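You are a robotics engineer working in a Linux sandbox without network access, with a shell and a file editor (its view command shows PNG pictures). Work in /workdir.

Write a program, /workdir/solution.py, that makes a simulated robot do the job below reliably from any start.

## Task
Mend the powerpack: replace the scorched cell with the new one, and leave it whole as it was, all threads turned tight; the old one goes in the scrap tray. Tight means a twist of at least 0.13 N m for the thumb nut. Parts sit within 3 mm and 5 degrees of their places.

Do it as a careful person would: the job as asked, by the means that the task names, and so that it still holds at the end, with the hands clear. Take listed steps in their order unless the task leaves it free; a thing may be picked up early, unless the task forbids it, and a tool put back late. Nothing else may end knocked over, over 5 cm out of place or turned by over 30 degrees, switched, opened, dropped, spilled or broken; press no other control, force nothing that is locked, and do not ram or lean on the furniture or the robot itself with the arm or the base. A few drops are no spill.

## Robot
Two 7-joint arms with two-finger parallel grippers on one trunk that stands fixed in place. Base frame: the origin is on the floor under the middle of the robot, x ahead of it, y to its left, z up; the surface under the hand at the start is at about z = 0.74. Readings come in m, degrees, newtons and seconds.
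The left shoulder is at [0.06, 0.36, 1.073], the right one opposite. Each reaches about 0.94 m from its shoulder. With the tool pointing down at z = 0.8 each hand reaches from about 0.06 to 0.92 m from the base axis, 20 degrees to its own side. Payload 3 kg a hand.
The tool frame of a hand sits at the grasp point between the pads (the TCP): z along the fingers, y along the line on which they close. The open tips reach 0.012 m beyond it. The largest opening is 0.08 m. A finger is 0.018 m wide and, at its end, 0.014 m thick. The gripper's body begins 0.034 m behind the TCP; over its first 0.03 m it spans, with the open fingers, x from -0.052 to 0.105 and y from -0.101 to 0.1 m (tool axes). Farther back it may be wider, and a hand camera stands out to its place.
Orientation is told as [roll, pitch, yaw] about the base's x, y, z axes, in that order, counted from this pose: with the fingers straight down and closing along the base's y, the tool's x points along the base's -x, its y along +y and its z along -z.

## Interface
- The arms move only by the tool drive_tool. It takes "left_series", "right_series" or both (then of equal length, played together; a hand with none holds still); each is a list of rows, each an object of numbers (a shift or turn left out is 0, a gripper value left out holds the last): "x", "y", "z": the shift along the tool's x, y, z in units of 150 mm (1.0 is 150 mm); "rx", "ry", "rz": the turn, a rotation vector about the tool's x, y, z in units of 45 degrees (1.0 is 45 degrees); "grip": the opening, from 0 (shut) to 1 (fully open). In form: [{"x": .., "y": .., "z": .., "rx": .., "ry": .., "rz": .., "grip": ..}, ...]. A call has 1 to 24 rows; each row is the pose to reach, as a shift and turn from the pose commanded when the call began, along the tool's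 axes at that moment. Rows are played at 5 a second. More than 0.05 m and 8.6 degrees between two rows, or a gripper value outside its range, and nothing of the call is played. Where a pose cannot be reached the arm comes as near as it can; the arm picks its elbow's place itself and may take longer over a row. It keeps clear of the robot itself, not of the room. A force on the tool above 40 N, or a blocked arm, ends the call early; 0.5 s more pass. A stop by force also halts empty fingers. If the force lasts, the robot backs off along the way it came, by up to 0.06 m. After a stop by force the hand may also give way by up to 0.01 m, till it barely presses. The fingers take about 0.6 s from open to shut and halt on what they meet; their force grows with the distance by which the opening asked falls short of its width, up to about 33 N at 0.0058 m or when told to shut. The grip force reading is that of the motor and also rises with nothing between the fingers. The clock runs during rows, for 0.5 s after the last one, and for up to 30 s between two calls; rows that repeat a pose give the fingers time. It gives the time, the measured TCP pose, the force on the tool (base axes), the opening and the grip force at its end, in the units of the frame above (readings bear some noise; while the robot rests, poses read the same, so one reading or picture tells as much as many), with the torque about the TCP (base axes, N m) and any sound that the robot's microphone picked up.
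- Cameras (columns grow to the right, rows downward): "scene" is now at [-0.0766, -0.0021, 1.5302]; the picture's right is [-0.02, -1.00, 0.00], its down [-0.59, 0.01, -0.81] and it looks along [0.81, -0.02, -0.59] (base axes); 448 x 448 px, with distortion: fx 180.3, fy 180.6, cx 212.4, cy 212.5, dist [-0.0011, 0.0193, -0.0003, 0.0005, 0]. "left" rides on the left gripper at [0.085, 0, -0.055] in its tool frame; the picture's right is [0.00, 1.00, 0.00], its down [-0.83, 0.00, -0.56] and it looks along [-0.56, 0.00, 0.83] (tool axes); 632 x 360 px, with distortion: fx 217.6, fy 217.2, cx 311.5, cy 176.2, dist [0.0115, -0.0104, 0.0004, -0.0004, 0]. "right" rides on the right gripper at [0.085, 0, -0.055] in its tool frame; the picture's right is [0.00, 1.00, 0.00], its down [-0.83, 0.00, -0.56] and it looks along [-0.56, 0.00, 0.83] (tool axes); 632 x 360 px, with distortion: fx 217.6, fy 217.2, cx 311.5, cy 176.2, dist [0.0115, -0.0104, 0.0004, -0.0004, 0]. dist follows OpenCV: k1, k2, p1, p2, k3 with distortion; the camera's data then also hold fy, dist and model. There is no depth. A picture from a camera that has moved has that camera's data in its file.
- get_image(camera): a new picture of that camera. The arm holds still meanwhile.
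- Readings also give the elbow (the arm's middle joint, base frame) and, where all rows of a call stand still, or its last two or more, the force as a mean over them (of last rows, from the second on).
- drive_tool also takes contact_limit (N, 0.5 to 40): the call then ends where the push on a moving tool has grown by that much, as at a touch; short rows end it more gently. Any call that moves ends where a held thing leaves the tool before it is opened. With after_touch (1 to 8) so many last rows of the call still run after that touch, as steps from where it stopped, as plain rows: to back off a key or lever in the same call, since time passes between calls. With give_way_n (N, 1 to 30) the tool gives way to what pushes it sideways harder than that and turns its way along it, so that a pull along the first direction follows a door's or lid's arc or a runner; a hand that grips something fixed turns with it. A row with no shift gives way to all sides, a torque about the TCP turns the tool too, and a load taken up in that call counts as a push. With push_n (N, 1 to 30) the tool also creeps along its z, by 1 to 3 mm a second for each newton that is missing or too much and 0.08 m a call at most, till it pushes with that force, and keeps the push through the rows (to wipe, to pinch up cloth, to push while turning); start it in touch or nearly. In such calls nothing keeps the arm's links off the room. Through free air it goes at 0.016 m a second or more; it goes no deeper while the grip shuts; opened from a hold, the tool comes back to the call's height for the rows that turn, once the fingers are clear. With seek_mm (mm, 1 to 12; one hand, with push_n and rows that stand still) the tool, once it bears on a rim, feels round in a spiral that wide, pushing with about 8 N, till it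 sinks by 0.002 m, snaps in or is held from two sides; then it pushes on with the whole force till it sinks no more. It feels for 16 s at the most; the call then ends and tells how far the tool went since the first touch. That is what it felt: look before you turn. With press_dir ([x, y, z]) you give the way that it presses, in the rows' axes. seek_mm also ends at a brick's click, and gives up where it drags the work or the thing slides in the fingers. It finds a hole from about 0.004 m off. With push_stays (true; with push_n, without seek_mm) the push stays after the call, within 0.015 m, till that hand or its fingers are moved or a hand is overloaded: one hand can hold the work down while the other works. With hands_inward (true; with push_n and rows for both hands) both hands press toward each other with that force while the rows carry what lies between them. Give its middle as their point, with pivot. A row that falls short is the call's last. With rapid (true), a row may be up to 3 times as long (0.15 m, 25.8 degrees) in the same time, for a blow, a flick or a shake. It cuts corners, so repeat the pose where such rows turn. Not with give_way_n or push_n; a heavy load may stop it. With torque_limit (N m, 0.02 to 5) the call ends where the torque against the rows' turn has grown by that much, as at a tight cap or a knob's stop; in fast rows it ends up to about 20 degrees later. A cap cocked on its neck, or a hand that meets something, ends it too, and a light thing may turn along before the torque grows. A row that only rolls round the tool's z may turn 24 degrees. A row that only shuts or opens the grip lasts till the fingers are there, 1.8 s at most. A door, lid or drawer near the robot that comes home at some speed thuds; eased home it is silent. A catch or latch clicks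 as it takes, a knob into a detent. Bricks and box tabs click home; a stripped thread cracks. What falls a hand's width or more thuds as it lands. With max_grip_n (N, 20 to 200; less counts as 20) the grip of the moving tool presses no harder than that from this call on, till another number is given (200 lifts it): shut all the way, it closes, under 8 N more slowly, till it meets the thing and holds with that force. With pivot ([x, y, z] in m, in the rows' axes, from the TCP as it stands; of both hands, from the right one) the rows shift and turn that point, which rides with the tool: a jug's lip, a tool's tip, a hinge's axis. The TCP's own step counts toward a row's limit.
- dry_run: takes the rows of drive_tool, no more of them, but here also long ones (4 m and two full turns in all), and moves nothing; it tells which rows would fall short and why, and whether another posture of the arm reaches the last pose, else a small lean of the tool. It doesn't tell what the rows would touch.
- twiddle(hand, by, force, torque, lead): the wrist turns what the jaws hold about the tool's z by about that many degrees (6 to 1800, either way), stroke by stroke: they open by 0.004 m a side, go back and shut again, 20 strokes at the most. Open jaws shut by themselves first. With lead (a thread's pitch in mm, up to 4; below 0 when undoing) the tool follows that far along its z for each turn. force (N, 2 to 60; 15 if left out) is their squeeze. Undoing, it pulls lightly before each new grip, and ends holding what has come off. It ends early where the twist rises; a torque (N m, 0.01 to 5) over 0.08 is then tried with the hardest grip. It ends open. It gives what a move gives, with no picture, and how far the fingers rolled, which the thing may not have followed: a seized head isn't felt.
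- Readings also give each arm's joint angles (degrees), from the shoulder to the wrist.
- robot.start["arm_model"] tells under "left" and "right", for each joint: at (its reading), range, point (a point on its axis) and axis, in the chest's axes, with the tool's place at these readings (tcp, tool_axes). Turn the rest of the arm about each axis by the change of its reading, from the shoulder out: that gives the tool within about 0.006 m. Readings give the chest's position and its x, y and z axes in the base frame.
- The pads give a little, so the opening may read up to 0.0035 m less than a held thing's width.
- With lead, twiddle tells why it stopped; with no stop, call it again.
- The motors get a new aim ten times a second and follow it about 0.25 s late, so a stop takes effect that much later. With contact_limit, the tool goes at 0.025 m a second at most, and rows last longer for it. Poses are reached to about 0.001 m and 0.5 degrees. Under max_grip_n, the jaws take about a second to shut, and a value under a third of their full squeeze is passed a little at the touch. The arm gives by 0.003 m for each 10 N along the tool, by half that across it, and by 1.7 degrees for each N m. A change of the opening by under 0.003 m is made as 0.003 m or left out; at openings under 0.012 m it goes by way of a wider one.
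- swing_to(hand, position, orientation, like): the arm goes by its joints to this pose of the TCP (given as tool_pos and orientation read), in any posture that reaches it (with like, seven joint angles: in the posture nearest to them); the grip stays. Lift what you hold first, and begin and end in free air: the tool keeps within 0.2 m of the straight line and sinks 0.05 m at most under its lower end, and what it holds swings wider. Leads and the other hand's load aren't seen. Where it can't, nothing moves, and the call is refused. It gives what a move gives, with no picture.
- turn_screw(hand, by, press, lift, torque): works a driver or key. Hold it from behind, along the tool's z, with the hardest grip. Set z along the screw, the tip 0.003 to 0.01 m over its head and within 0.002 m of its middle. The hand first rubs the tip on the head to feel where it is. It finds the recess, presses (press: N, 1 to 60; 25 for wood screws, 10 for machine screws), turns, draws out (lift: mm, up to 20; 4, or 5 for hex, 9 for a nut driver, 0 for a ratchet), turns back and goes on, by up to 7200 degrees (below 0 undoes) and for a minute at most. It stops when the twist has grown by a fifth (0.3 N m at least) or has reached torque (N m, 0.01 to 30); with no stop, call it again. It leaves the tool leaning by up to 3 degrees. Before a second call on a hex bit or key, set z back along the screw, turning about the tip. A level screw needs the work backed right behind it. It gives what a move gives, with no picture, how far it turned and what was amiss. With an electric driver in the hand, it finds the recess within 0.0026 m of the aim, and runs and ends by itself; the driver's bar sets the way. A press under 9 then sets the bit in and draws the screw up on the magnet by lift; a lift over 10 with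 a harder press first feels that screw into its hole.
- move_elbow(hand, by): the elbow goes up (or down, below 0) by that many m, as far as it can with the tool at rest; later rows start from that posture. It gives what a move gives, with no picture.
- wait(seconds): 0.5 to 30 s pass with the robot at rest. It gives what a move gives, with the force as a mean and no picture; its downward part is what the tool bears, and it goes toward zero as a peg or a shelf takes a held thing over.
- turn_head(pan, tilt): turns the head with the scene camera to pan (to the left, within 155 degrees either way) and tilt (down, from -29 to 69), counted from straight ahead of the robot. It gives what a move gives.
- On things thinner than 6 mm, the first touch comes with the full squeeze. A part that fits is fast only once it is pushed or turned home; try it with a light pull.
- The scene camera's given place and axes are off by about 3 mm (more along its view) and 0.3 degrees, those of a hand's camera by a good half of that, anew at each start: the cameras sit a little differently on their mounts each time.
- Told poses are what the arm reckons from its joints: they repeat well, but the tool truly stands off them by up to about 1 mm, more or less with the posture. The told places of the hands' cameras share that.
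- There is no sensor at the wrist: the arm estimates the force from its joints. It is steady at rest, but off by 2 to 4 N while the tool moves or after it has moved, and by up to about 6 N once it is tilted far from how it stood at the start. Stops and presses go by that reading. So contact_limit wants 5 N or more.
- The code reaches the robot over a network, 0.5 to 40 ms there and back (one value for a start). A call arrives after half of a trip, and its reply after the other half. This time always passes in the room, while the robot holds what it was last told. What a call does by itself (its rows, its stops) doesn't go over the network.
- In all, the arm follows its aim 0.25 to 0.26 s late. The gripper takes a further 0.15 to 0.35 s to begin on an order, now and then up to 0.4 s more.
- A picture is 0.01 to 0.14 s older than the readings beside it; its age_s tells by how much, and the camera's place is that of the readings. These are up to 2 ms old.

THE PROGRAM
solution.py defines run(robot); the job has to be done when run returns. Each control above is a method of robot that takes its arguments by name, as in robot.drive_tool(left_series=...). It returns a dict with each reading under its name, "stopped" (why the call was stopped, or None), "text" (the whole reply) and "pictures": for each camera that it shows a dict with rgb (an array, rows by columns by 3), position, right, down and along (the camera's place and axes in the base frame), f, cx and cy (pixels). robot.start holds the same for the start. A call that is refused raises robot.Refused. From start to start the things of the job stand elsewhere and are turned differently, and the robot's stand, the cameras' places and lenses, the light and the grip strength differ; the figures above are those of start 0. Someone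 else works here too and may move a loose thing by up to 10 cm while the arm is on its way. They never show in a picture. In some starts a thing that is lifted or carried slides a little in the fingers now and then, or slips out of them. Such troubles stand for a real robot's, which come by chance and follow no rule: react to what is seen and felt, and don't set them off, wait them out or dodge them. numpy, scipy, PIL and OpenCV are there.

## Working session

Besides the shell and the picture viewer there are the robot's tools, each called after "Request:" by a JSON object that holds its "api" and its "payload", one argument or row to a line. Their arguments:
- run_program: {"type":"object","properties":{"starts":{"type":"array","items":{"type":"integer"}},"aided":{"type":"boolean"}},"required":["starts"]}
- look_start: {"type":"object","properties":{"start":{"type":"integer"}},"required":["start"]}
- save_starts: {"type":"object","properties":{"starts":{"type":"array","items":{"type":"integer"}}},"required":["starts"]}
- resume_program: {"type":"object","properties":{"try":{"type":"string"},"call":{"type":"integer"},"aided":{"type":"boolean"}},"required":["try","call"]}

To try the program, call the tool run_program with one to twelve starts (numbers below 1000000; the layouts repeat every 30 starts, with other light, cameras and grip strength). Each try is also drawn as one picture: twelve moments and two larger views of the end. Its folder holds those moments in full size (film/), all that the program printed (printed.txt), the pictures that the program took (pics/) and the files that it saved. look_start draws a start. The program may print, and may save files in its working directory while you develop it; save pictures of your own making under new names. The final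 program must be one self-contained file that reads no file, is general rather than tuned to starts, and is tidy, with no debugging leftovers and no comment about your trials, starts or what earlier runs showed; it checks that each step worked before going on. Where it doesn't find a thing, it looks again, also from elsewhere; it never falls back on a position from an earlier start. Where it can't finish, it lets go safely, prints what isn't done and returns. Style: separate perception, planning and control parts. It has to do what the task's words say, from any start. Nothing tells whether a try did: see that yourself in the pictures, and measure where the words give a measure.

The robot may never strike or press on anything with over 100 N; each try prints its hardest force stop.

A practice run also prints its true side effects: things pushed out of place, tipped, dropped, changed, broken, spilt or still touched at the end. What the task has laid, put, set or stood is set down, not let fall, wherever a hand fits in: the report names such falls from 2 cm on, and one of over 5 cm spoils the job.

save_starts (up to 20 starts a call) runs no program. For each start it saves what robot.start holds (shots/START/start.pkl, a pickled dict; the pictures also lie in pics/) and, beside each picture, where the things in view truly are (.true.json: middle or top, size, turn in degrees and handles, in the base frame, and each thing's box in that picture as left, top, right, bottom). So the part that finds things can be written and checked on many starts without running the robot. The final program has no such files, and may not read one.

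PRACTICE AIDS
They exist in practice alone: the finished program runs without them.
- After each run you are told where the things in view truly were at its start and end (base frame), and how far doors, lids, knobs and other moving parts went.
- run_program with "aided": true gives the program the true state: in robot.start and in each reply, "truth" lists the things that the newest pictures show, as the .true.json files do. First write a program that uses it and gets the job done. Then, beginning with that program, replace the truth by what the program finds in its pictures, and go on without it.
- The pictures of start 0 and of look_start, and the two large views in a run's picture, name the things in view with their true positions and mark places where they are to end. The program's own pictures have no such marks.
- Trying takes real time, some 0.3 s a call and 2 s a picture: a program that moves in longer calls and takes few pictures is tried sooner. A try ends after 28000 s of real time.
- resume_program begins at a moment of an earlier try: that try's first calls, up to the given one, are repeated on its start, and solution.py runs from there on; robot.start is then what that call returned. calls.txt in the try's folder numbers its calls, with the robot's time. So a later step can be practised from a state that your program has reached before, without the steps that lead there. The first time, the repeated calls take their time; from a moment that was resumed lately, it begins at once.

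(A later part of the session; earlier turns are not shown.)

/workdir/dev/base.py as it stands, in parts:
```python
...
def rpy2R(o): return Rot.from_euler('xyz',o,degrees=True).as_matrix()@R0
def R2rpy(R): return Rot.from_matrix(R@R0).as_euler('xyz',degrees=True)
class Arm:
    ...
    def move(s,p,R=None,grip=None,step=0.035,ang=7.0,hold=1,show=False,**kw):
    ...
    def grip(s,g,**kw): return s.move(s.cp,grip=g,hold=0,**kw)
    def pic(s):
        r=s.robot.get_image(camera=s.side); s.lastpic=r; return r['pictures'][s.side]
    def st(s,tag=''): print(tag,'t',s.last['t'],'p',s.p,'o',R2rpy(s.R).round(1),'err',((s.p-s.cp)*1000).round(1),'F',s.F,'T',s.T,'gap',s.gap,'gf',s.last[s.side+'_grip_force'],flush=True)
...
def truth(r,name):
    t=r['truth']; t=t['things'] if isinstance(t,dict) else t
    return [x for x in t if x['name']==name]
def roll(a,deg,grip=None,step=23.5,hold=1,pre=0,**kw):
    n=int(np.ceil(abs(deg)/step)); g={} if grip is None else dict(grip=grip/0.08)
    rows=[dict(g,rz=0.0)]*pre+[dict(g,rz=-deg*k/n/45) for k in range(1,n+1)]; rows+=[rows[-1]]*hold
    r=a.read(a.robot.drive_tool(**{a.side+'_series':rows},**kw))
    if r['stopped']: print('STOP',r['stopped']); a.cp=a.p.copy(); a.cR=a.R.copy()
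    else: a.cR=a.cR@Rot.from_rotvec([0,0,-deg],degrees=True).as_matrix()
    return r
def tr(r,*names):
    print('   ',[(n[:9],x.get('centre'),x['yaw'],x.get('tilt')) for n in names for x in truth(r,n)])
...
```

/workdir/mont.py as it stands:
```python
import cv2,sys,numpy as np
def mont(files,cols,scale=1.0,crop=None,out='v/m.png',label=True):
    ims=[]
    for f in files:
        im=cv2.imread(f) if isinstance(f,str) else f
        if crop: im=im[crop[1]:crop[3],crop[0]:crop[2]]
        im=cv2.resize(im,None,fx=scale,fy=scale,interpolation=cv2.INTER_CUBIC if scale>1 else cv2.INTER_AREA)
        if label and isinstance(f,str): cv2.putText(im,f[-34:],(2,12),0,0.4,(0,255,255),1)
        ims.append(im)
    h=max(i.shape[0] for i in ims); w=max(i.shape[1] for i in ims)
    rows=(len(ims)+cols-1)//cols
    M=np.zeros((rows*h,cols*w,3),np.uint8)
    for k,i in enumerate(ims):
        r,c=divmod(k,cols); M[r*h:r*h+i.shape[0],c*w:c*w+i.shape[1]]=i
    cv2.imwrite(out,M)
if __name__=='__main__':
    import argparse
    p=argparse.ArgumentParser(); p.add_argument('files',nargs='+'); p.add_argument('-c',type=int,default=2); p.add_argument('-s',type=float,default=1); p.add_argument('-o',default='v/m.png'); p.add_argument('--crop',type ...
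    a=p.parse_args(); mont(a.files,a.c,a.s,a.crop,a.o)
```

```bash
cd /workdir; d=$(ls -d runs/* | tail -1); grep -v ^left $d/printed.txt | grep -v '^    \["right joints allow[^,]*,[^,]*$' | cut -c1-330; tail -1 $d/calls.txt
```

```text
3
 t 222.3 p [ 0.4093 -0.1399  0.7692] o [ 0.  -0.3 90.1] err [-0.7  0.1 -0.8] F [ 0.6 -0.2  0.1] T [-0.18  0.09  0.12] gap 0.0397 gf 0.1
shut t 225.1 p [ 0.4095 -0.1397  0.7527] o [ 0.  -0.3 90.1] err [-0.5  0.3 -0.8] F [0.3 0.8 0. ] T [-0.16  0.08  0.12] gap 0.0198 gf 45.1
3
over t 231.8 p [0.5612 0.0242 0.8653] o [-0.   0.1 90.1] err [-0.3  0.4  0.3] F [-0.3  0.4 -2.5] T [-0.01 -0.2  -0.07] gap 0.0198 gf 44.9
    [('thumb nut', [0.561, 0.024, 0.859], -46.0, 0), ('thumb nut', [0.469, -0.141, 0.746], 153.0, 0)]
3
over t 235.6 p [0.5616 0.0227 0.856 ] o [ 0.  -0.3 89.6] err [ 0.1 -1.1  0. ] F [-0.9  0.3 -0.8] T [ 0.   -0.03  0.12] gap 0.0198 gf 45.0
STOP stopped in row 5 (right hand): the force on the tool changed by as much as was asked; the commanded 
down t 237.4 p [0.5614 0.0238 0.8474] o [ 0.  -0.3 89.6] err [-0.1  0.   0. ] F [-1.3 -0.5  0. ] T [ 0.05 -0.11  0.25] gap 0.0198 gf 45.0
    [('thumb nut', [0.562, 0.024, 0.841], -47.0, 0), ('thumb nut', [0.469, -0.141, 0.746], 153.0, 0)]
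turned 0 t 242.1 p [0.562  0.0235 0.8471] o [ 0.2 -0.1 -0.2] err [ 0.5 -0.3  0.4] F [-1.4 -1.9  0.6] T [-0.08 -0.15 -0.02] gap 0.0198 gf 45.2
turned 1 t 249.6 p [0.562  0.0231 0.8456] o [ 0.3 -0.2 -0.5] err [ 0.5 -0.7 -0.7] F [ 0.8  0.8 -1.5] T [-0.09 -0.14  0.09] gap 0.0198 gf 45.1
turned 2 t 257.3 p [0.5617 0.0235 0.8455] o [ 0.  -0.1 -0.6] err [ 0.2 -0.3 -0.4] F [-1.4  1.  -1.4] T [-0.19  0.    0.02] gap 0.0198 gf 45.0
    [('thumb nut', [0.562, 0.024, 0.84], -138.0, 0), ('thumb nut', [0.469, -0.141, 0.746], 153.0, 0), ('contact l', [0.624, 0.013, 0.822], -9.0, 0)]
turned 3 t 264.9 p [0.5618 0.0235 0.8451] o [ 0.1 -0.1 -0.6] err [ 0.3 -0.3 -0.4] F [-1.3  1.4 -0.9] T [-0.38 -0.22  0.01] gap 0.0198 gf 45.0
turned 4 t 272.6 p [0.5614 0.0236 0.8449] o [ 0.1 -0.1 -0.5] err [-0.1 -0.2 -0.2] F [-0.1  1.2 -1.5] T [-0.26 -0.07  0.02] gap 0.0198 gf 45.9
turned 5 t 280.4 p [0.5619 0.0235 0.8452] o [ 0.2 -0.2 -0.7] err [ 0.4 -0.3  0.5] F [0.9 0.5 0.8] T [-0.17 -0.22  0.13] gap 0.0195 gf 45.2
    [('thumb nut', [0.562, 0.023, 0.839], 43.0, 0), ('thumb nut', [0.469, -0.141, 0.746], 153.0, 0), ('contact l', [0.624, 0.014, 0.823], -9.0, 0)]
turned 6 t 288.2 p [0.5614 0.023  0.8442] o [ 0.2 -0.1 -0.5] err [-0.1 -0.8 -0.1] F [-2.3  1.8 -2.4] T [-0.45 -0.21  0.01] gap 0.0198 gf 44.4
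turned 7 t 295.7 p [0.5615 0.0232 0.8441] o [ 0.1 -0.1 -0.4] err [ 0.  -0.6  0.2] F [-1.2  0.8 -0.3] T [-0.2  -0.23  0.14] gap 0.0198 gf 45.5
turned 8 t 303.2 p [0.5617 0.0232 0.8441] o [ 0.1 -0.1 -0.9] err [ 0.2 -0.6  0.6] F [-1.9 -1.   1.9] T [-0.03  0.01  0.09] gap 0.0195 gf 45.1
    [('thumb nut', [0.562, 0.024, 0.838], -137.0, 0), ('thumb nut', [0.469, -0.141, 0.746], 153.0, 0), ('contact l', [0.624, 0.014, 0.822], -9.0, 0)]
turned 9 t 311.0 p [0.5611 0.0233 0.8434] o [ 0.2 -0.2 -0.4] err [-0.4 -0.5  0.3] F [-0.9  1.4  0.2] T [-0.09 -0.11  0.09] gap 0.0198 gf 44.7
turned 10 t 318.7 p [0.5616 0.0234 0.8427] o [ 0.2 -0.1 -0.6] err [ 0.1 -0.4 -0. ] F [-0.5  0.2  0.2] T [-0.09 -0.16  0.07] gap 0.0198 gf 44.8
turned 11 t 326.6 p [0.5619 0.0237 0.8421] o [ 0.1 -0.2 -0.4] err [ 0.4 -0.1 -0.2] F [-1.9  0.7  0. ] T [-0.02 -0.26  0.17] gap 0.0198 gf 45.1
    [('thumb nut', [0.562, 0.024, 0.836], 44.0, 0), ('thumb nut', [0.469, -0.141, 0.746], 153.0, 0), ('contact l', [0.623, 0.014, 0.822], -9.0, 0)]
turned 12 t 334.4 p [0.5613 0.0235 0.842 ] o [ 0.1 -0.1 -0.5] err [-0.2 -0.3 -0.1] F [-0.6  1.8  0.8] T [-0.1  -0.23  0.09] gap 0.0198 gf 45.2
STOP stopped in row 4 (right hand): the torque grew by the amount asked; the commanded pose is now the measured one
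turned 13 t 341.1 p [0.5615 0.0243 0.8423] o [ -0.4  -0.3 114.3] err [0. 0. 0.] F [-2.2 -0.2  0.2] T [-0.11 -0.24  0.06] gap 0.0198 gf 45.0
    ["right joints allow a turn about the tool's z of: [230.0, -170.0]", 'stopped in row 4 (right hand): the torque grew by the amount asked; the commanded pose is now the measured one']
    [('thumb nut', [0.562, 0.024, 0.836], 159.0, 0), ('thumb nut', [0.469, -0.141, 0.746], 153.0, 0), ('contact l', [0.623, 0.013, 0.824], -11.0, 2)]
tw t 361.1 p [0.5623 0.0256 0.8426] o [  0.4   0.8 -67.1] err [0.8 1.3 0.3] F [-3.3  0.8  0.1] T [-0.24 -0.4   0.01] gap 0.0319 gf 0.1
    ['fingers rolled: 199.0', 'strokes: 3', 'stopped: the twist at the wrist rose to the torque asked for']
    [('thumb nut', [0.563, 0.025, 0.835], -80.0, 0), ('thumb nut', [0.469, -0.141, 0.746], 153.0, 0), ('contact l', [0.625, 0.013, 0.825], -11.0, 4)]
tw t 415.0 p [0.5616 0.0257 0.8435] o [  -0.8    0.7 -167.7] err [0.1 1.4 1.2] F [-0.8 -1.3 -1.1] T [ 0.11 -0.16  0.13] gap 0.0322 gf 0.0
    ['fingers rolled: 341.0', 'strokes: 6', 'stopped: the twist at the wrist rose to the torque asked for']
    [('thumb nut', [0.563, 0.026, 0.835], 92.0, 0), ('thumb nut', [0.469, -0.141, 0.746], 153.0, 0), ('contact l', [0.624, 0.012, 0.826], -14.0, 6)]
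243 415.0 s get_image
```

```bash
cd /workdir; d=runs/011_start1/pics; python3 mont.py $(ls $d/*right.png | sed -n '3p;4p;6p;10p;11p;13p') -c 2 -s 1.2 -o v/a.png
cat > dev/e8.py <<'E'
def run(robot):
    a=Arm(robot,'right')
    a.cp=np.array([0.563,-0.108,0.8435]); a.cR=rpy2R([0,0,90])
    a.move(a.cp+[0,0,0.001],grip=0.03); a.pic(); a.grip(0); a.st('shut')
    a.move(a.cp+[0,0,-0.003],step=0.001); a.st('press'); a.pic()
    def sweep(d,n):
        for k in range(n):
            r=roll(a,d,hold=2); y=R2rpy(a.R)[2]
            print('yaw %.1f Tz %.2f Fz %.1f'%(y,a.T[2],a.F[2]),r.get('right_mean force'),[(x['yaw'],x['centre'][2]) for x in truth(r,'thumb nut')+truth(r,'contact lid')],[l for l in r['text'].split('\n') if not l.startswith(('left_','right','chest','head','t:'))])
    sweep(3,5); sweep(10,6); a.pic(); sweep(-10,5); sweep(-4,20); a.pic(); tr(a.lastpic,'thumb nut','contact lid')
E
cat dev/base.py dev/e8.py > solution.py
```

```text
(no output)
```

View /workdir/v/a.png

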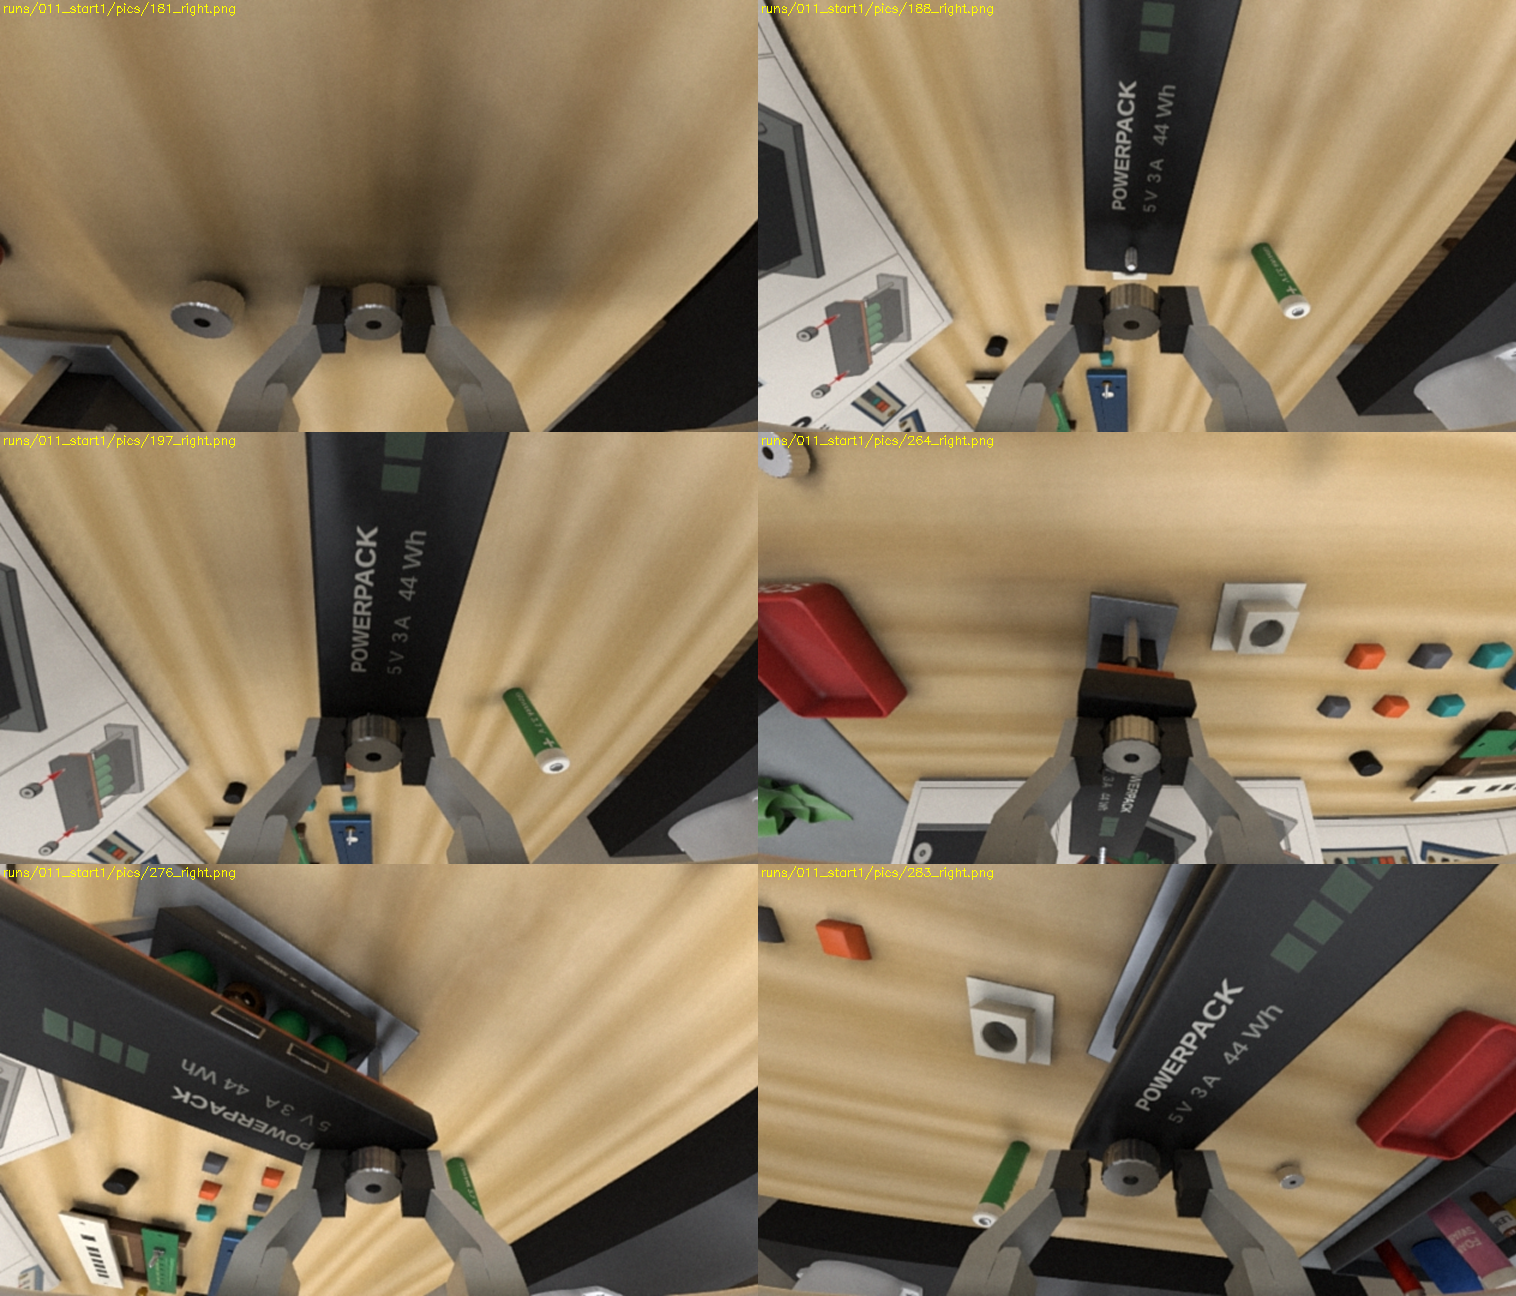

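Request:
{"api": "resume_program", "payload": {
  "try": "006_start1",
  "call": 6,
  "aided": true
}}

```text
start 1: the program ran to its end; ended at 54 s after 43 calls; force stops 0; side effects: bp nut1 is still touched; picture: runs/012_start1/film.png
truly, at the start (base frame, m): cell frame middle [0.563, -0.045, 0.81], turned -90.0 degrees; contact lid middle [0.563, -0.045, 0.822], turned -90.0 degrees; battery cell middle [0.563, -0.011, 0.781], turned -90.0 degrees; battery cell middle [0.563, -0.034, 0.781], turned -90.0 degrees; new cell middle [0.443, 0.103, 0.773], turned 100.0 degrees; battery cell middle [0.563, -0.079, 0.781], turned -90.0 degrees; thumb nut middle [0.563, 0.018, 0.836], turned -90.0 degrees; thumb nut middle [0.563, -0.108, 0.836], turned -90.0 degrees; scorched cell middle [0.563, -0.056, 0.781], turned -90.0 degrees; scrap tray top [0.585, -0.195, 0.744], turned -90.0 degrees; swab tube middle [0.47, -0.294, 0.785], turned -90.0 degrees; lens fluid bottle middle [0.48, -0.347, 0.774], turned -90.0 degrees; red lens brush middle [0.38, -0.312, 0.788], turned -90.0 degrees; air blower middle [0.385, -0.377, 0.798], turned -90.0 degrees; putty pot middle [0.475, -0.417, 0.769], turned -90.0 degrees; cleaning caddy middle [0.483, -0.372, 0.752], turned -90.0 degrees
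truly, at the end (base frame, m): cell frame middle [0.564, -0.045, 0.81], turned -89.0 degrees; contact lid middle [0.564, -0.045, 0.822], turned -89.0 degrees; battery cell middle [0.563, -0.011, 0.781], turned -90.0 degrees; battery cell middle [0.563, -0.033, 0.781], turned -90.0 degrees; new cell middle [0.443, 0.103, 0.773], turned 100.0 degrees; battery cell middle [0.564, -0.078, 0.781], turned -90.0 degrees; thumb nut middle [0.563, 0.018, 0.836], turned -90.0 degrees; thumb nut middle [0.564, -0.108, 0.836], turned -145.0 degrees; scorched cell middle [0.564, -0.056, 0.781], turned -90.0 degrees; scrap tray top [0.585, -0.195, 0.744], turned -90.0 degrees; powerpack base middle [0.563, -0.045, 0.79], turned -90.0 degrees; scrap tray middle [0.585, -0.195, 0.752], turned -90.0 degrees; swab tube middle [0.47, -0.294, 0.785], turned -90.0 degrees; cell stand middle [0.563, 0.105, 0.751], turned -90.0 degrees; lens fluid bottle middle [0.48, -0.347, 0.774], turned -90.0 degrees; cleaning caddy middle [0.483, -0.372, 0.752], turned -90.0 degrees
)] []
yaw 145.1 Tz 0.10 Fz 5.2 [-2.7, -1.49, 5.35] [(-90.0, 0.836), (-35.0, 0.836), (-90.0, 0.822)] []
yaw 134.9 Tz 0.19 Fz 5.2 [-2.98, -0.35, 5.15] [(-90.0, 0.836), (-45.0, 0.836), (-90.0, 0.822)] []
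yaw 125.0 Tz 0.27 Fz 6.7 [-2.35, -0.93, 6.62] [(-90.0, 0.836), (-55.0, 0.836), (-90.0, 0.822)] []
yaw 114.8 Tz 0.06 Fz 5.9 [-1.81, -1.21, 6.09] [(-90.0, 0.836), (-65.0, 0.836), (-90.0, 0.822)] []
yaw 111.1 Tz 0.06 Fz 5.9 [-2.11, -1.56, 5.95] [(-90.0, 0.836), (-69.0, 0.836), (-90.0, 0.822)] []
yaw 107.0 Tz 0.16 Fz 6.2 [-1.71, -0.99, 6.17] [(-90.0, 0.836), (-73.0, 0.836), (-90.0, 0.822)] []
yaw 103.0 Tz 0.16 Fz 5.5 [-1.71, -1.38, 5.6] [(-90.0, 0.836), (-77.0, 0.836), (-90.0, 0.822)] []
yaw 99.1 Tz 0.14 Fz 5.7 [-2.08, -0.61, 5.68] [(-90.0, 0.836), (-81.0, 0.836), (-90.0, 0.822)] []
yaw 94.9 Tz 0.17 Fz 5.9 [-2.18, -1.2, 5.88] [(-90.0, 0.836), (-85.0, 0.836), (-90.0, 0.822)] []
yaw 91.1 Tz 0.08 Fz 6.7 [-1.51, -1.08, 6.77] [(-90.0, 0.836), (-89.0, 0.836), (-90.0, 0.822)] []
yaw 87.2 Tz 0.28 Fz 6.4 [-1.42, -0.62, 6.44] [(-90.0, 0.836), (-93.0, 0.836), (-90.0, 0.822)] []
yaw 83.1 Tz 0.34 Fz 6.8 [-1.81, -1.81, 6.93] [(-90.0, 0.836), (-97.0, 0.836), (-90.0, 0.822)] []
yaw 79.0 Tz 0.17 Fz 6.4 [-3.1, -1.73, 6.49] [(-90.0, 0.836), (-101.0, 0.836), (-90.0, 0.822)] []
yaw 75.2 Tz 0.08 Fz 6.5 [-2.51, -1.88, 6.74] [(-90.0, 0.836), (-105.0, 0.836), (-90.0, 0.822)] []
yaw 71.1 Tz 0.19 Fz 6.3 [-2.75, -1.27, 6.29] [(-90.0, 0.836), (-109.0, 0.836), (-90.0, 0.822)] []
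yaw 66.8 Tz 0.11 Fz 5.2 [-3.14, -0.71, 5.46] [(-90.0, 0.836), (-113.0, 0.836), (-90.0, 0.822)] []
yaw 62.9 Tz 0.16 Fz 5.6 [-2.64, -0.63, 5.63] [(-90.0, 0.836), (-117.0, 0.836), (-90.0, 0.822)] []
yaw 59.2 Tz 0.30 Fz 6.6 [-2.18, -0.09, 6.61] [(-90.0, 0.836), (-121.0, 0.836), (-90.0, 0.822)] []
yaw 55.0 Tz 0.19 Fz 6.7 [-1.93, -1.63, 6.87] [(-90.0, 0.836), (-125.0, 0.836), (-90.0, 0.822)] []
yaw 51.0 Tz 0.20 Fz 6.6 [-2.22, -0.95, 6.59] [(-90.0, 0.836), (-129.0, 0.836), (-90.0, 0.822)] []
yaw 47.2 Tz 0.14 Fz 6.2 [-3.33, 0.07, 5.97] [(-90.0, 0.836), (-133.0, 0.836), (-90.0, 0.822)] []
yaw 43.0 Tz 0.24 Fz 6.5 [-3.03, -1.05, 6.52] [(-90.0, 0.836), (-137.0, 0.836), (-90.0, 0.822)] []
yaw 39.0 Tz 0.21 Fz 6.7 [-3.51, -0.24, 6.68] [(-90.0, 0.836), (-141.0, 0.836), (-89.0, 0.822)] []
yaw 35.2 Tz 0.12 Fz 6.4 [-2.35, -0.74, 6.29] [(-90.0, 0.836), (-145.0, 0.836), (-89.0, 0.822)] []
    [('thumb nut', [0.563, 0.018, 0.836], -90.0, 0), ('thumb nut', [0.564, -0.108, 0.836], -145.0, 0), ('contact l', [0.564, -0.045, 0.822], -89.0, 0)]
```

```bash
cd /workdir; d=$(ls -d runs/* | tail -1); cat $d/printed.txt | cut -c1-330; tail -1 $d/calls.txt
```

```text
shut t 11.1 p [ 0.563  -0.1079  0.8442] o [ 0.1  0.  89.9] err [ 0.   0.1 -0.3] F [-0.2  0.9 -0.3] T [-0.23  0.    0.09] gap 0.0201 gf 45.1
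press t 12.7 p [ 0.563  -0.1079  0.8442] o [ 0.1  0.  89.9] err [0.  0.1 2.7] F [-2.7 -0.6  6.8] T [-0.25  0.05  0.1 ] gap 0.0201 gf 44.8
yaw 92.8 Tz 0.16 Fz 6.1 [-2.95, 0.07, 6.14] [(-90.0, 0.836), (-87.0, 0.836), (-90.0, 0.822)] []
yaw 95.7 Tz 0.05 Fz 6.4 [-2.68, 0.22, 6.33] [(-90.0, 0.836), (-84.0, 0.836), (-90.0, 0.822)] []
yaw 99.0 Tz 0.08 Fz 7.1 [-2.5, -0.77, 7.19] [(-90.0, 0.836), (-81.0, 0.836), (-90.0, 0.822)] []
yaw 101.9 Tz 0.08 Fz 7.8 [-2.68, 0.04, 7.63] [(-90.0, 0.836), (-78.0, 0.836), (-90.0, 0.822)] []
yaw 104.7 Tz 0.05 Fz 7.8 [-3.24, 0.21, 7.94] [(-90.0, 0.836), (-75.0, 0.836), (-90.0, 0.822)] []
yaw 114.9 Tz 0.13 Fz 6.7 [-4.4, 0.53, 6.8] [(-90.0, 0.836), (-65.0, 0.836), (-90.0, 0.822)] []
yaw 124.8 Tz 0.00 Fz 6.8 [-4.96, 0.66, 6.8] [(-90.0, 0.836), (-55.0, 0.836), (-90.0, 0.822)] []
yaw 135.0 Tz 0.17 Fz 6.4 [-3.71, -0.13, 6.39] [(-90.0, 0.836), (-45.0, 0.836), (-90.0, 0.822)] []
yaw 144.9 Tz 0.05 Fz 6.0 [-2.29, 0.25, 6.03] [(-90.0, 0.836), (-35.0, 0.836), (-90.0, 0.822)] []
yaw 154.8 Tz 0.12 Fz 6.9 [-2.23, -0.59, 6.92] [(-90.0, 0.836), (-25.0, 0.836), (-90.0, 0.822)] []
yaw 164.7 Tz 0.07 Fz 6.9 [-1.58, -1.04, 6.86] [(-90.0, 0.836), (-15.0, 0.836), (-90.0, 0.822)] []
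yaw 154.9 Tz 0.12 Fz 6.2 [-2.32, -0.53, 6.37] [(-90.0, 0.836), (-25.0, 0.836), (-90.0, 0.822)] []
yaw 145.1 Tz 0.10 Fz 5.2 [-2.7, -1.49, 5.35] [(-90.0, 0.836), (-35.0, 0.836), (-90.0, 0.822)] []
yaw 134.9 Tz 0.19 Fz 5.2 [-2.98, -0.35, 5.15] [(-90.0, 0.836), (-45.0, 0.836), (-90.0, 0.822)] []
yaw 125.0 Tz 0.27 Fz 6.7 [-2.35, -0.93, 6.62] [(-90.0, 0.836), (-55.0, 0.836), (-90.0, 0.822)] []
yaw 114.8 Tz 0.06 Fz 5.9 [-1.81, -1.21, 6.09] [(-90.0, 0.836), (-65.0, 0.836), (-90.0, 0.822)] []
yaw 111.1 Tz 0.06 Fz 5.9 [-2.11, -1.56, 5.95] [(-90.0, 0.836), (-69.0, 0.836), (-90.0, 0.822)] []
yaw 107.0 Tz 0.16 Fz 6.2 [-1.71, -0.99, 6.17] [(-90.0, 0.836), (-73.0, 0.836), (-90.0, 0.822)] []
yaw 103.0 Tz 0.16 Fz 5.5 [-1.71, -1.38, 5.6] [(-90.0, 0.836), (-77.0, 0.836), (-90.0, 0.822)] []
yaw 99.1 Tz 0.14 Fz 5.7 [-2.08, -0.61, 5.68] [(-90.0, 0.836), (-81.0, 0.836), (-90.0, 0.822)] []
yaw 94.9 Tz 0.17 Fz 5.9 [-2.18, -1.2, 5.88] [(-90.0, 0.836), (-85.0, 0.836), (-90.0, 0.822)] []
yaw 91.1 Tz 0.08 Fz 6.7 [-1.51, -1.08, 6.77] [(-90.0, 0.836), (-89.0, 0.836), (-90.0, 0.822)] []
yaw 87.2 Tz 0.28 Fz 6.4 [-1.42, -0.62, 6.44] [(-90.0, 0.836), (-93.0, 0.836), (-90.0, 0.822)] []
yaw 83.1 Tz 0.34 Fz 6.8 [-1.81, -1.81, 6.93] [(-90.0, 0.836), (-97.0, 0.836), (-90.0, 0.822)] []
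yaw 79.0 Tz 0.17 Fz 6.4 [-3.1, -1.73, 6.49] [(-90.0, 0.836), (-101.0, 0.836), (-90.0, 0.822)] []
yaw 75.2 Tz 0.08 Fz 6.5 [-2.51, -1.88, 6.74] [(-90.0, 0.836), (-105.0, 0.836), (-90.0, 0.822)] []
yaw 71.1 Tz 0.19 Fz 6.3 [-2.75, -1.27, 6.29] [(-90.0, 0.836), (-109.0, 0.836), (-90.0, 0.822)] []
yaw 66.8 Tz 0.11 Fz 5.2 [-3.14, -0.71, 5.46] [(-90.0, 0.836), (-113.0, 0.836), (-90.0, 0.822)] []
yaw 62.9 Tz 0.16 Fz 5.6 [-2.64, -0.63, 5.63] [(-90.0, 0.836), (-117.0, 0.836), (-90.0, 0.822)] []
yaw 59.2 Tz 0.30 Fz 6.6 [-2.18, -0.09, 6.61] [(-90.0, 0.836), (-121.0, 0.836), (-90.0, 0.822)] []
yaw 55.0 Tz 0.19 Fz 6.7 [-1.93, -1.63, 6.87] [(-90.0, 0.836), (-125.0, 0.836), (-90.0, 0.822)] []
yaw 51.0 Tz 0.20 Fz 6.6 [-2.22, -0.95, 6.59] [(-90.0, 0.836), (-129.0, 0.836), (-90.0, 0.822)] []
yaw 47.2 Tz 0.14 Fz 6.2 [-3.33, 0.07, 5.97] [(-90.0, 0.836), (-133.0, 0.836), (-90.0, 0.822)] []
yaw 43.0 Tz 0.24 Fz 6.5 [-3.03, -1.05, 6.52] [(-90.0, 0.836), (-137.0, 0.836), (-90.0, 0.822)] []
yaw 39.0 Tz 0.21 Fz 6.7 [-3.51, -0.24, 6.68] [(-90.0, 0.836), (-141.0, 0.836), (-89.0, 0.822)] []
yaw 35.2 Tz 0.12 Fz 6.4 [-2.35, -0.74, 6.29] [(-90.0, 0.836), (-145.0, 0.836), (-89.0, 0.822)] []
    [('thumb nut', [0.563, 0.018, 0.836], -90.0, 0), ('thumb nut', [0.564, -0.108, 0.836], -145.0, 0), ('contact l', [0.564, -0.045, 0.822], -89.0, 0)]
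49 53.9 s get_image
```

```bash
cd /workdir; cat > dev/e9.py <<'E'
def run(robot):
    a=Arm(robot,'right')
    a.cp=np.array([0.563,-0.108,0.8435]); a.cR=rpy2R([0,0,90])
    a.move(a.cp+[0,0,0.0015],grip=0.03); roll(a,90); tot=0
    for s in range(4):
        a.grip(0); a.move(a.cp+[0,0,-0.005],step=0.002); a.st('press')
        for k in range(18):
            r=roll(a,-10,hold=0); tot+=10; y=R2rpy(a.R)[2]
            print('tot %d yaw %.1f Tz %.2f Fz %.1f z %.4f'%(tot,y,a.T[2],a.F[2],a.p[2]),[(x['yaw'],x['centre'][2],x['tilt']) for x in truth(r,'thumb nut')+truth(r,'contact lid')],[l for l in r['text'].split('\n') if not l.startswith(('left_','right','chest','head','t:'))])
        a.move(a.cp+[0,0,0.005],step=0.002); a.grip(0.03); a.st('open'); roll(a,180); a.pic(); tr(a.lastpic,'thumb nut','contact lid')
E
cat dev/base.py dev/e9.py > solution.py
```

```text
(no output)
```

Request:
{"api": "resume_program", "payload": {
  "try": "006_start1",
  "call": 6,
  "aided": true
}}

```text
start 1: the program ran to its end; ended at 100 s after 98 calls; force stops 0; side effects: bp scrap was pushed out of place; picture: runs/013_start1/film.png
truly, at the start (base frame, m): cell frame middle [0.563, -0.045, 0.81], turned -90.0 degrees; contact lid middle [0.563, -0.045, 0.822], turned -90.0 degrees; battery cell middle [0.563, -0.011, 0.781], turned -90.0 degrees; battery cell middle [0.563, -0.034, 0.781], turned -90.0 degrees; new cell middle [0.443, 0.103, 0.773], turned 100.0 degrees; battery cell middle [0.563, -0.079, 0.781], turned -90.0 degrees; thumb nut middle [0.563, 0.018, 0.836], turned -90.0 degrees; thumb nut middle [0.563, -0.108, 0.836], turned -90.0 degrees; scorched cell middle [0.563, -0.056, 0.781], turned -90.0 degrees; scrap tray top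 [0.585, -0.195, 0.744], turned -90.0 degrees; swab tube middle [0.47, -0.294, 0.785], turned -90.0 degrees; lens fluid bottle middle [0.48, -0.347, 0.774], turned -90.0 degrees; red lens brush middle [0.38, -0.312, 0.788], turned -90.0 degrees; air blower middle [0.385, -0.377, 0.798], turned -90.0 degrees; putty pot middle [0.475, -0.417, 0.769], turned -90.0 degrees; cleaning caddy middle [0.483, -0.372, 0.752], turned -90.0 degrees
truly, at the end (base frame, m): cell frame middle [0.532, -0.053, 0.81], turned -62.0 degrees; contact lid middle [0.532, -0.053, 0.822], turned -62.0 degrees; battery cell middle [0.517, -0.023, 0.781], turned -63.0 degrees; battery cell middle [0.527, -0.042, 0.781], turned -62.0 degrees; new cell middle [0.443, 0.103, 0.773], turned 100.0 degrees; battery cell middle [0.548, -0.082, 0.781], turned -62.0 degrees; thumb nut middle [0.503, 0.003, 0.836], turned -63.0 degrees; thumb nut middle [0.561, -0.109, 0.836], turned 111.0 degrees; scorched cell middle [0.537, -0.062, 0.781], turned -62.0 degrees; scrap tray top [0.381, -0.189, 0.744], turned -77.0 degrees; powerpack base middle [0.532, -0.053, 0.79], turned -63.0 degrees; swab tube middle [0.47, -0.294, 0.785], turned -90.0 degrees; scrap tray middle [0.381, -0.189, 0.752], turned -77.0 degrees; cell stand middle [0.563, 0.105, 0.751], turned -90.0 degrees; lens fluid bottle middle [0.48, -0.347, 0.774], turned -90.0 degrees; cleaning caddy middle [0.483, -0.372, 0.752], turned -90.0 degrees
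-0.1] err [ 0.1  0.2 -0.7] F [-0.1 -0.4 -1.2] T [-0.13 -0.07  0.19] gap 0.0295 gf 0.1
    [('thumb nut', [0.485, -0.205, 0.836], 51.0, 0), ('thumb nut', [0.564, -0.107, 0.836], -131.0, 0), ('contact l', [0.524, -0.156, 0.822], 51.0, 0)]
press t 81.3 p [ 0.5632 -0.1076  0.8448] o [   0.1   -0.1 -179.9] err [0.2 0.4 4.8] F [-3.9  0.7 10.1] T [-0.26 -0.27  0.12] gap 0.0195 gf 44.8
tot 550 yaw 170.4 Tz 0.25 Fz 10.8 z 0.8445 [(45.0, 0.836, 0), (-137.0, 0.836, 0), (45.0, 0.822, 0)] []
tot 560 yaw 160.3 Tz 0.29 Fz 7.4 z 0.8437 [(45.0, 0.836, 0), (-138.0, 0.836, 0), (45.0, 0.822, 0)] []
tot 570 yaw 150.3 Tz 0.20 Fz 6.7 z 0.8433 [(45.0, 0.836, 0), (-138.0, 0.836, 0), (45.0, 0.822, 0)] []
tot 580 yaw 140.7 Tz 0.45 Fz 5.1 z 0.8431 [(45.0, 0.836, 0), (-139.0, 0.836, 0), (45.0, 0.822, 0)] []
tot 590 yaw 130.4 Tz 0.09 Fz 5.0 z 0.8428 [(45.0, 0.836, 0), (-139.0, 0.836, 0), (45.0, 0.822, 0)] []
tot 600 yaw 119.9 Tz 0.26 Fz 4.8 z 0.8427 [(44.0, 0.837, 0), (-140.0, 0.836, 0), (45.0, 0.822, 0)] []
tot 610 yaw 110.5 Tz 0.25 Fz 5.3 z 0.8427 [(41.0, 0.836, 0), (-143.0, 0.836, 0), (41.0, 0.822, 0)] []
tot 620 yaw 100.1 Tz 0.12 Fz 5.7 z 0.8425 [(32.0, 0.837, 0), (-152.0, 0.836, 0), (32.0, 0.822, 0)] []
tot 630 yaw 90.1 Tz 0.22 Fz 8.0 z 0.8425 [(23.0, 0.837, 0), (-161.0, 0.836, 0), (23.0, 0.822, 0)] []
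tot 640 yaw 80.1 Tz 0.06 Fz 7.4 z 0.8427 [(14.0, 0.837, 0), (-171.0, 0.836, 0), (14.0, 0.822, 0)] []
tot 650 yaw 70.2 Tz 0.00 Fz 7.9 z 0.8426 [(4.0, 0.837, 0), (179.0, 0.836, 0), (4.0, 0.822, 0)] []
tot 660 yaw 60.2 Tz 0.28 Fz 7.6 z 0.8426 [(-5.0, 0.836, 0), (170.0, 0.836, 0), (-5.0, 0.822, 0)] []
tot 670 yaw 50.2 Tz 0.24 Fz 7.8 z 0.8426 [(-14.0, 0.836, 0), (160.0, 0.836, 0), (-14.0, 0.822, 0)] []
tot 680 yaw 40.3 Tz 0.44 Fz 7.5 z 0.8426 [(-24.0, 0.836, 0), (150.0, 0.836, 0), (-24.0, 0.822, 0)] []
tot 690 yaw 30.0 Tz 0.29 Fz 7.3 z 0.8426 [(-33.0, 0.837, 0), (141.0, 0.836, 0), (-33.0, 0.822, 0)] []
tot 700 yaw 19.9 Tz 0.10 Fz 9.3 z 0.8426 [(-43.0, 0.837, 0), (131.0, 0.836, 0), (-43.0, 0.822, 0)] []
tot 710 yaw 10.1 Tz 0.11 Fz 8.2 z 0.8424 [(-52.0, 0.836, 0), (122.0, 0.836, 0), (-52.0, 0.822, 0)] []
tot 720 yaw -0.2 Tz 0.22 Fz 7.3 z 0.8424 [(-62.0, 0.837, 0), (112.0, 0.836, 0), (-62.0, 0.822, 0)] []
open t 97.3 p [ 0.5629 -0.1082  0.8447] o [-0.2  0.   0. ] err [-0.1 -0.2 -0.3] F [-0.8 -0.5 -0.8] T [-0.05 -0.15  0.07] gap 0.0298 gf 0.1
    [('thumb nut', [0.503, 0.003, 0.836], -63.0, 0), ('thumb nut', [0.561, -0.109, 0.836], 111.0, 0), ('contact l', [0.532, -0.053, 0.822], -62.0, 0)]
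```

```bash
cd /workdir; d=$(ls -d runs/* | tail -1); head -60 $d/printed.txt | cut -c1-330; tail -1 $d/calls.txt
```

```text
press t 13.9 p [ 0.5626 -0.1078  0.8448] o [  0.2   0.2 180. ] err [-0.4  0.2  4.8] F [-4.  -2.2 10.7] T [-0.06  0.09 -0.02] gap 0.0201 gf 45.1
tot 10 yaw 170.3 Tz 0.16 Fz 11.6 z 0.8448 [(-90.0, 0.836, 0), (-100.0, 0.836, 0), (-90.0, 0.822, 0)] []
tot 20 yaw 160.3 Tz 0.06 Fz 11.1 z 0.8447 [(-90.0, 0.836, 0), (-110.0, 0.836, 0), (-90.0, 0.822, 0)] []
tot 30 yaw 150.2 Tz 0.04 Fz 11.6 z 0.8447 [(-90.0, 0.837, 0), (-120.0, 0.836, 0), (-90.0, 0.822, 0)] []
tot 40 yaw 140.3 Tz 0.06 Fz 11.0 z 0.8447 [(-90.0, 0.837, 0), (-129.0, 0.836, 0), (-90.0, 0.822, 0)] []
tot 50 yaw 130.3 Tz 0.22 Fz 10.4 z 0.8447 [(-90.0, 0.837, 0), (-140.0, 0.836, 0), (-90.0, 0.822, 0)] []
tot 60 yaw 120.2 Tz 0.20 Fz 10.6 z 0.8446 [(-90.0, 0.836, 0), (-150.0, 0.836, 0), (-90.0, 0.822, 0)] []
tot 70 yaw 110.3 Tz 0.25 Fz 9.5 z 0.8445 [(-90.0, 0.836, 0), (-159.0, 0.836, 0), (-90.0, 0.822, 0)] []
tot 80 yaw 100.3 Tz 0.15 Fz 10.1 z 0.8445 [(-90.0, 0.836, 0), (-169.0, 0.836, 0), (-90.0, 0.822, 0)] []
tot 90 yaw 90.4 Tz 0.18 Fz 10.6 z 0.8446 [(-90.0, 0.837, 0), (-178.0, 0.836, 0), (-90.0, 0.822, 0)] []
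tot 100 yaw 80.3 Tz 0.20 Fz 8.1 z 0.8439 [(-90.0, 0.836, 0), (-179.0, 0.836, 0), (-90.0, 0.822, 0)] []
tot 110 yaw 70.5 Tz 0.13 Fz 6.8 z 0.8437 [(-90.0, 0.836, 0), (175.0, 0.836, 0), (-90.0, 0.822, 0)] []
tot 120 yaw 60.2 Tz 0.32 Fz 7.8 z 0.8436 [(-90.0, 0.836, 0), (166.0, 0.836, 0), (-90.0, 0.822, 0)] []
tot 130 yaw 50.4 Tz 0.27 Fz 7.9 z 0.8435 [(-90.0, 0.836, 0), (156.0, 0.836, 0), (-90.0, 0.822, 0)] []
tot 140 yaw 40.3 Tz 0.18 Fz 6.8 z 0.8434 [(-90.0, 0.836, 0), (147.0, 0.836, 0), (-90.0, 0.822, 0)] []
tot 150 yaw 30.5 Tz 0.34 Fz 6.7 z 0.8434 [(-90.0, 0.836, 0), (138.0, 0.836, 0), (-90.0, 0.822, 0)] []
tot 160 yaw 20.7 Tz 0.34 Fz 5.8 z 0.8431 [(-92.0, 0.836, 0), (128.0, 0.836, 0), (-92.0, 0.822, 0)] []
tot 170 yaw 10.1 Tz 0.06 Fz 3.7 z 0.8434 [(-101.0, 0.837, 0), (118.0, 0.836, 0), (-100.0, 0.822, 0)] []
tot 180 yaw 0.5 Tz 0.32 Fz 5.3 z 0.8432 [(-107.0, 0.836, 0), (109.0, 0.836, 0), (-107.0, 0.822, 0)] []
open t 31.2 p [ 0.5628 -0.1084  0.8443] o [-0.2  0.2  0.1] err [-0.2 -0.4 -0.7] F [-1.2  1.6 -0.6] T [-0.15 -0.22  0.14] gap 0.0295 gf 0.1
    [('thumb nut', [0.6, 0.011, 0.836], -107.0, 0), ('thumb nut', [0.562, -0.11, 0.836], 109.0, 0), ('contact l', [0.581, -0.05, 0.822], -107.0, 0)]
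press t 36.1 p [ 0.563  -0.1088  0.845 ] o [  0.2   0.  180. ] err [ 0.  -0.8  5. ] F [-5.6 -5.9 11.5] T [-0.04  0.02  0.09] gap 0.0195 gf 45.2
tot 190 yaw 170.3 Tz 0.41 Fz 12.1 z 0.8450 [(-107.0, 0.836, 0), (100.0, 0.836, 0), (-107.0, 0.822, 0)] []
tot 200 yaw 160.5 Tz 0.37 Fz 12.7 z 0.8446 [(-107.0, 0.836, 0), (93.0, 0.836, 0), (-107.0, 0.822, 0)] []
tot 210 yaw 150.4 Tz 0.25 Fz 10.4 z 0.8441 [(-107.0, 0.836, 0), (93.0, 0.836, 0), (-107.0, 0.822, 0)] []
tot 220 yaw 140.1 Tz 0.25 Fz 7.6 z 0.8433 [(-107.0, 0.836, 0), (93.0, 0.836, 0), (-107.0, 0.822, 0)] []
tot 230 yaw 130.4 Tz 0.32 Fz 9.4 z 0.8430 [(-108.0, 0.837, 0), (89.0, 0.836, 0), (-108.0, 0.822, 0)] []
tot 240 yaw 120.4 Tz 0.40 Fz 6.9 z 0.8428 [(-112.0, 0.836, 0), (80.0, 0.836, 0), (-112.0, 0.822, 0)] []
tot 250 yaw 110.3 Tz 0.16 Fz 7.3 z 0.8430 [(-121.0, 0.836, 0), (71.0, 0.836, 0), (-121.0, 0.822, 0)] []
tot 260 yaw 100.1 Tz 0.09 Fz 5.7 z 0.8429 [(-130.0, 0.836, 0), (61.0, 0.836, 0), (-130.0, 0.822, 0)] []
tot 270 yaw 90.2 Tz 0.09 Fz 7.9 z 0.8427 [(-136.0, 0.836, 0), (55.0, 0.836, 0), (-136.0, 0.822, 0)] []
tot 280 yaw 80.2 Tz 0.17 Fz 6.2 z 0.8428 [(-143.0, 0.836, 0), (48.0, 0.836, 0), (-143.0, 0.822, 0)] []
tot 290 yaw 70.1 Tz 0.15 Fz 6.4 z 0.8425 [(-143.0, 0.836, 0), (48.0, 0.836, 0), (-143.0, 0.822, 0)] []
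tot 300 yaw 60.5 Tz 0.41 Fz 6.5 z 0.8426 [(-143.0, 0.836, 0), (48.0, 0.836, 0), (-143.0, 0.822, 0)] []
tot 310 yaw 50.4 Tz 0.14 Fz 6.8 z 0.8425 [(-145.0, 0.836, 0), (40.0, 0.836, 0), (-144.0, 0.822, 0)] []
tot 320 yaw 40.3 Tz 0.29 Fz 7.0 z 0.8425 [(-152.0, 0.837, 0), (30.0, 0.836, 0), (-151.0, 0.822, 0)] []
tot 330 yaw 30.1 Tz 0.14 Fz 6.4 z 0.8428 [(-161.0, 0.837, 0), (20.0, 0.836, 0), (-161.0, 0.822, 0)] []
tot 340 yaw 20.1 Tz 0.14 Fz 6.7 z 0.8425 [(-171.0, 0.837, 0), (10.0, 0.836, 0), (-171.0, 0.822, 0)] []
tot 350 yaw 10.3 Tz 0.06 Fz 5.4 z 0.8424 [(179.0, 0.837, 0), (0.0, 0.836, 0), (179.0, 0.822, 0)] []
tot 360 yaw 0.0 Tz 0.38 Fz 5.4 z 0.8424 [(169.0, 0.836, 0), (-10.0, 0.836, 0), (169.0, 0.822, 0)] []
open t 53.7 p [ 0.5628 -0.1077  0.8448] o [ 0.1  0.2 -0.3] err [-0.2  0.3 -0.2] F [-0.4  0.  -0.5] T [-0.12 -0.04  0.08] gap 0.0295 gf 0.0
    [('thumb nut', [0.687, -0.134, 0.836], 168.0, 0), ('thumb nut', [0.564, -0.107, 0.836], -11.0, 0), ('contact l', [0.625, -0.121, 0.822], 168.0, 0)]
press t 58.8 p [ 0.5632 -0.1074  0.8449] o [   0.1   -0.  -179.8] err [0.2 0.6 4.9] F [-2.4  1.4 11. ] T [-0.18  0.09  0.14] gap 0.0195 gf 44.7
tot 370 yaw 170.5 Tz 0.29 Fz 8.9 z 0.8444 [(168.0, 0.836, 0), (-12.0, 0.836, 0), (168.0, 0.822, 0)] []
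tot 380 yaw 160.2 Tz 0.29 Fz 7.4 z 0.8437 [(168.0, 0.836, 0), (-12.0, 0.836, 0), (168.0, 0.822, 0)] []
tot 390 yaw 150.5 Tz 0.21 Fz 8.0 z 0.8433 [(166.0, 0.836, 0), (-13.0, 0.836, 0), (166.0, 0.822, 0)] []
tot 400 yaw 139.8 Tz 0.37 Fz 5.8 z 0.8431 [(157.0, 0.836, 0), (-23.0, 0.836, 0), (157.0, 0.822, 0)] []
tot 410 yaw 130.1 Tz 0.16 Fz 5.0 z 0.8430 [(149.0, 0.837, 0), (-31.0, 0.836, 0), (149.0, 0.822, 0)] []
tot 420 yaw 120.5 Tz 0.35 Fz 6.2 z 0.8431 [(139.0, 0.836, 0), (-41.0, 0.836, 0), (140.0, 0.822, 0)] []
tot 430 yaw 110.1 Tz 0.11 Fz 4.7 z 0.8430 [(130.0, 0.837, 0), (-50.0, 0.836, 0), (131.0, 0.822, 0)] []
tot 440 yaw 100.2 Tz 0.27 Fz 4.4 z 0.8429 [(121.0, 0.837, 0), (-60.0, 0.836, 0), (121.0, 0.822, 0)] []
tot 450 yaw 90.1 Tz 0.23 Fz 6.6 z 0.8428 [(112.0, 0.837, 0), (-69.0, 0.836, 0), (112.0, 0.822, 0)] []
tot 460 yaw 80.4 Tz 0.10 Fz 5.8 z 0.8428 [(104.0, 0.837, 0), (-77.0, 0.836, 0), (104.0, 0.822, 0)] []
tot 470 yaw 70.4 Tz 0.28 Fz 7.3 z 0.8427 [(95.0, 0.836, 0), (-86.0, 0.836, 0), (95.0, 0.822, 0)] []
tot 480 yaw 60.2 Tz 0.32 Fz 5.7 z 0.8426 [(91.0, 0.836, 0), (-90.0, 0.836, 0), (91.0, 0.822, 0)] []
tot 490 yaw 50.0 Tz 0.25 Fz 6.3 z 0.8426 [(89.0, 0.836, 0), (-93.0, 0.836, 0), (89.0, 0.822, 0)] []
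tot 500 yaw 40.1 Tz 0.19 Fz 7.0 z 0.8427 [(85.0, 0.836, 0), (-96.0, 0.836, 0), (85.0, 0.822, 0)] []
tot 510 yaw 30.2 Tz 0.29 Fz 6.6 z 0.8427 [(78.0, 0.837, 0), (-103.0, 0.836, 0), (78.0, 0.822, 0)] []
tot 520 yaw 19.9 Tz 0.07 Fz 6.9 z 0.8426 [(69.0, 0.837, 0), (-113.0, 0.836, 0), (69.0, 0.823, 0)] []
tot 530 yaw 10.0 Tz 0.28 Fz 5.9 z 0.8425 [(60.0, 0.836, 0), (-122.0, 0.836, 0), (60.0, 0.822, 0)] []
104 99.7 s get_image
```

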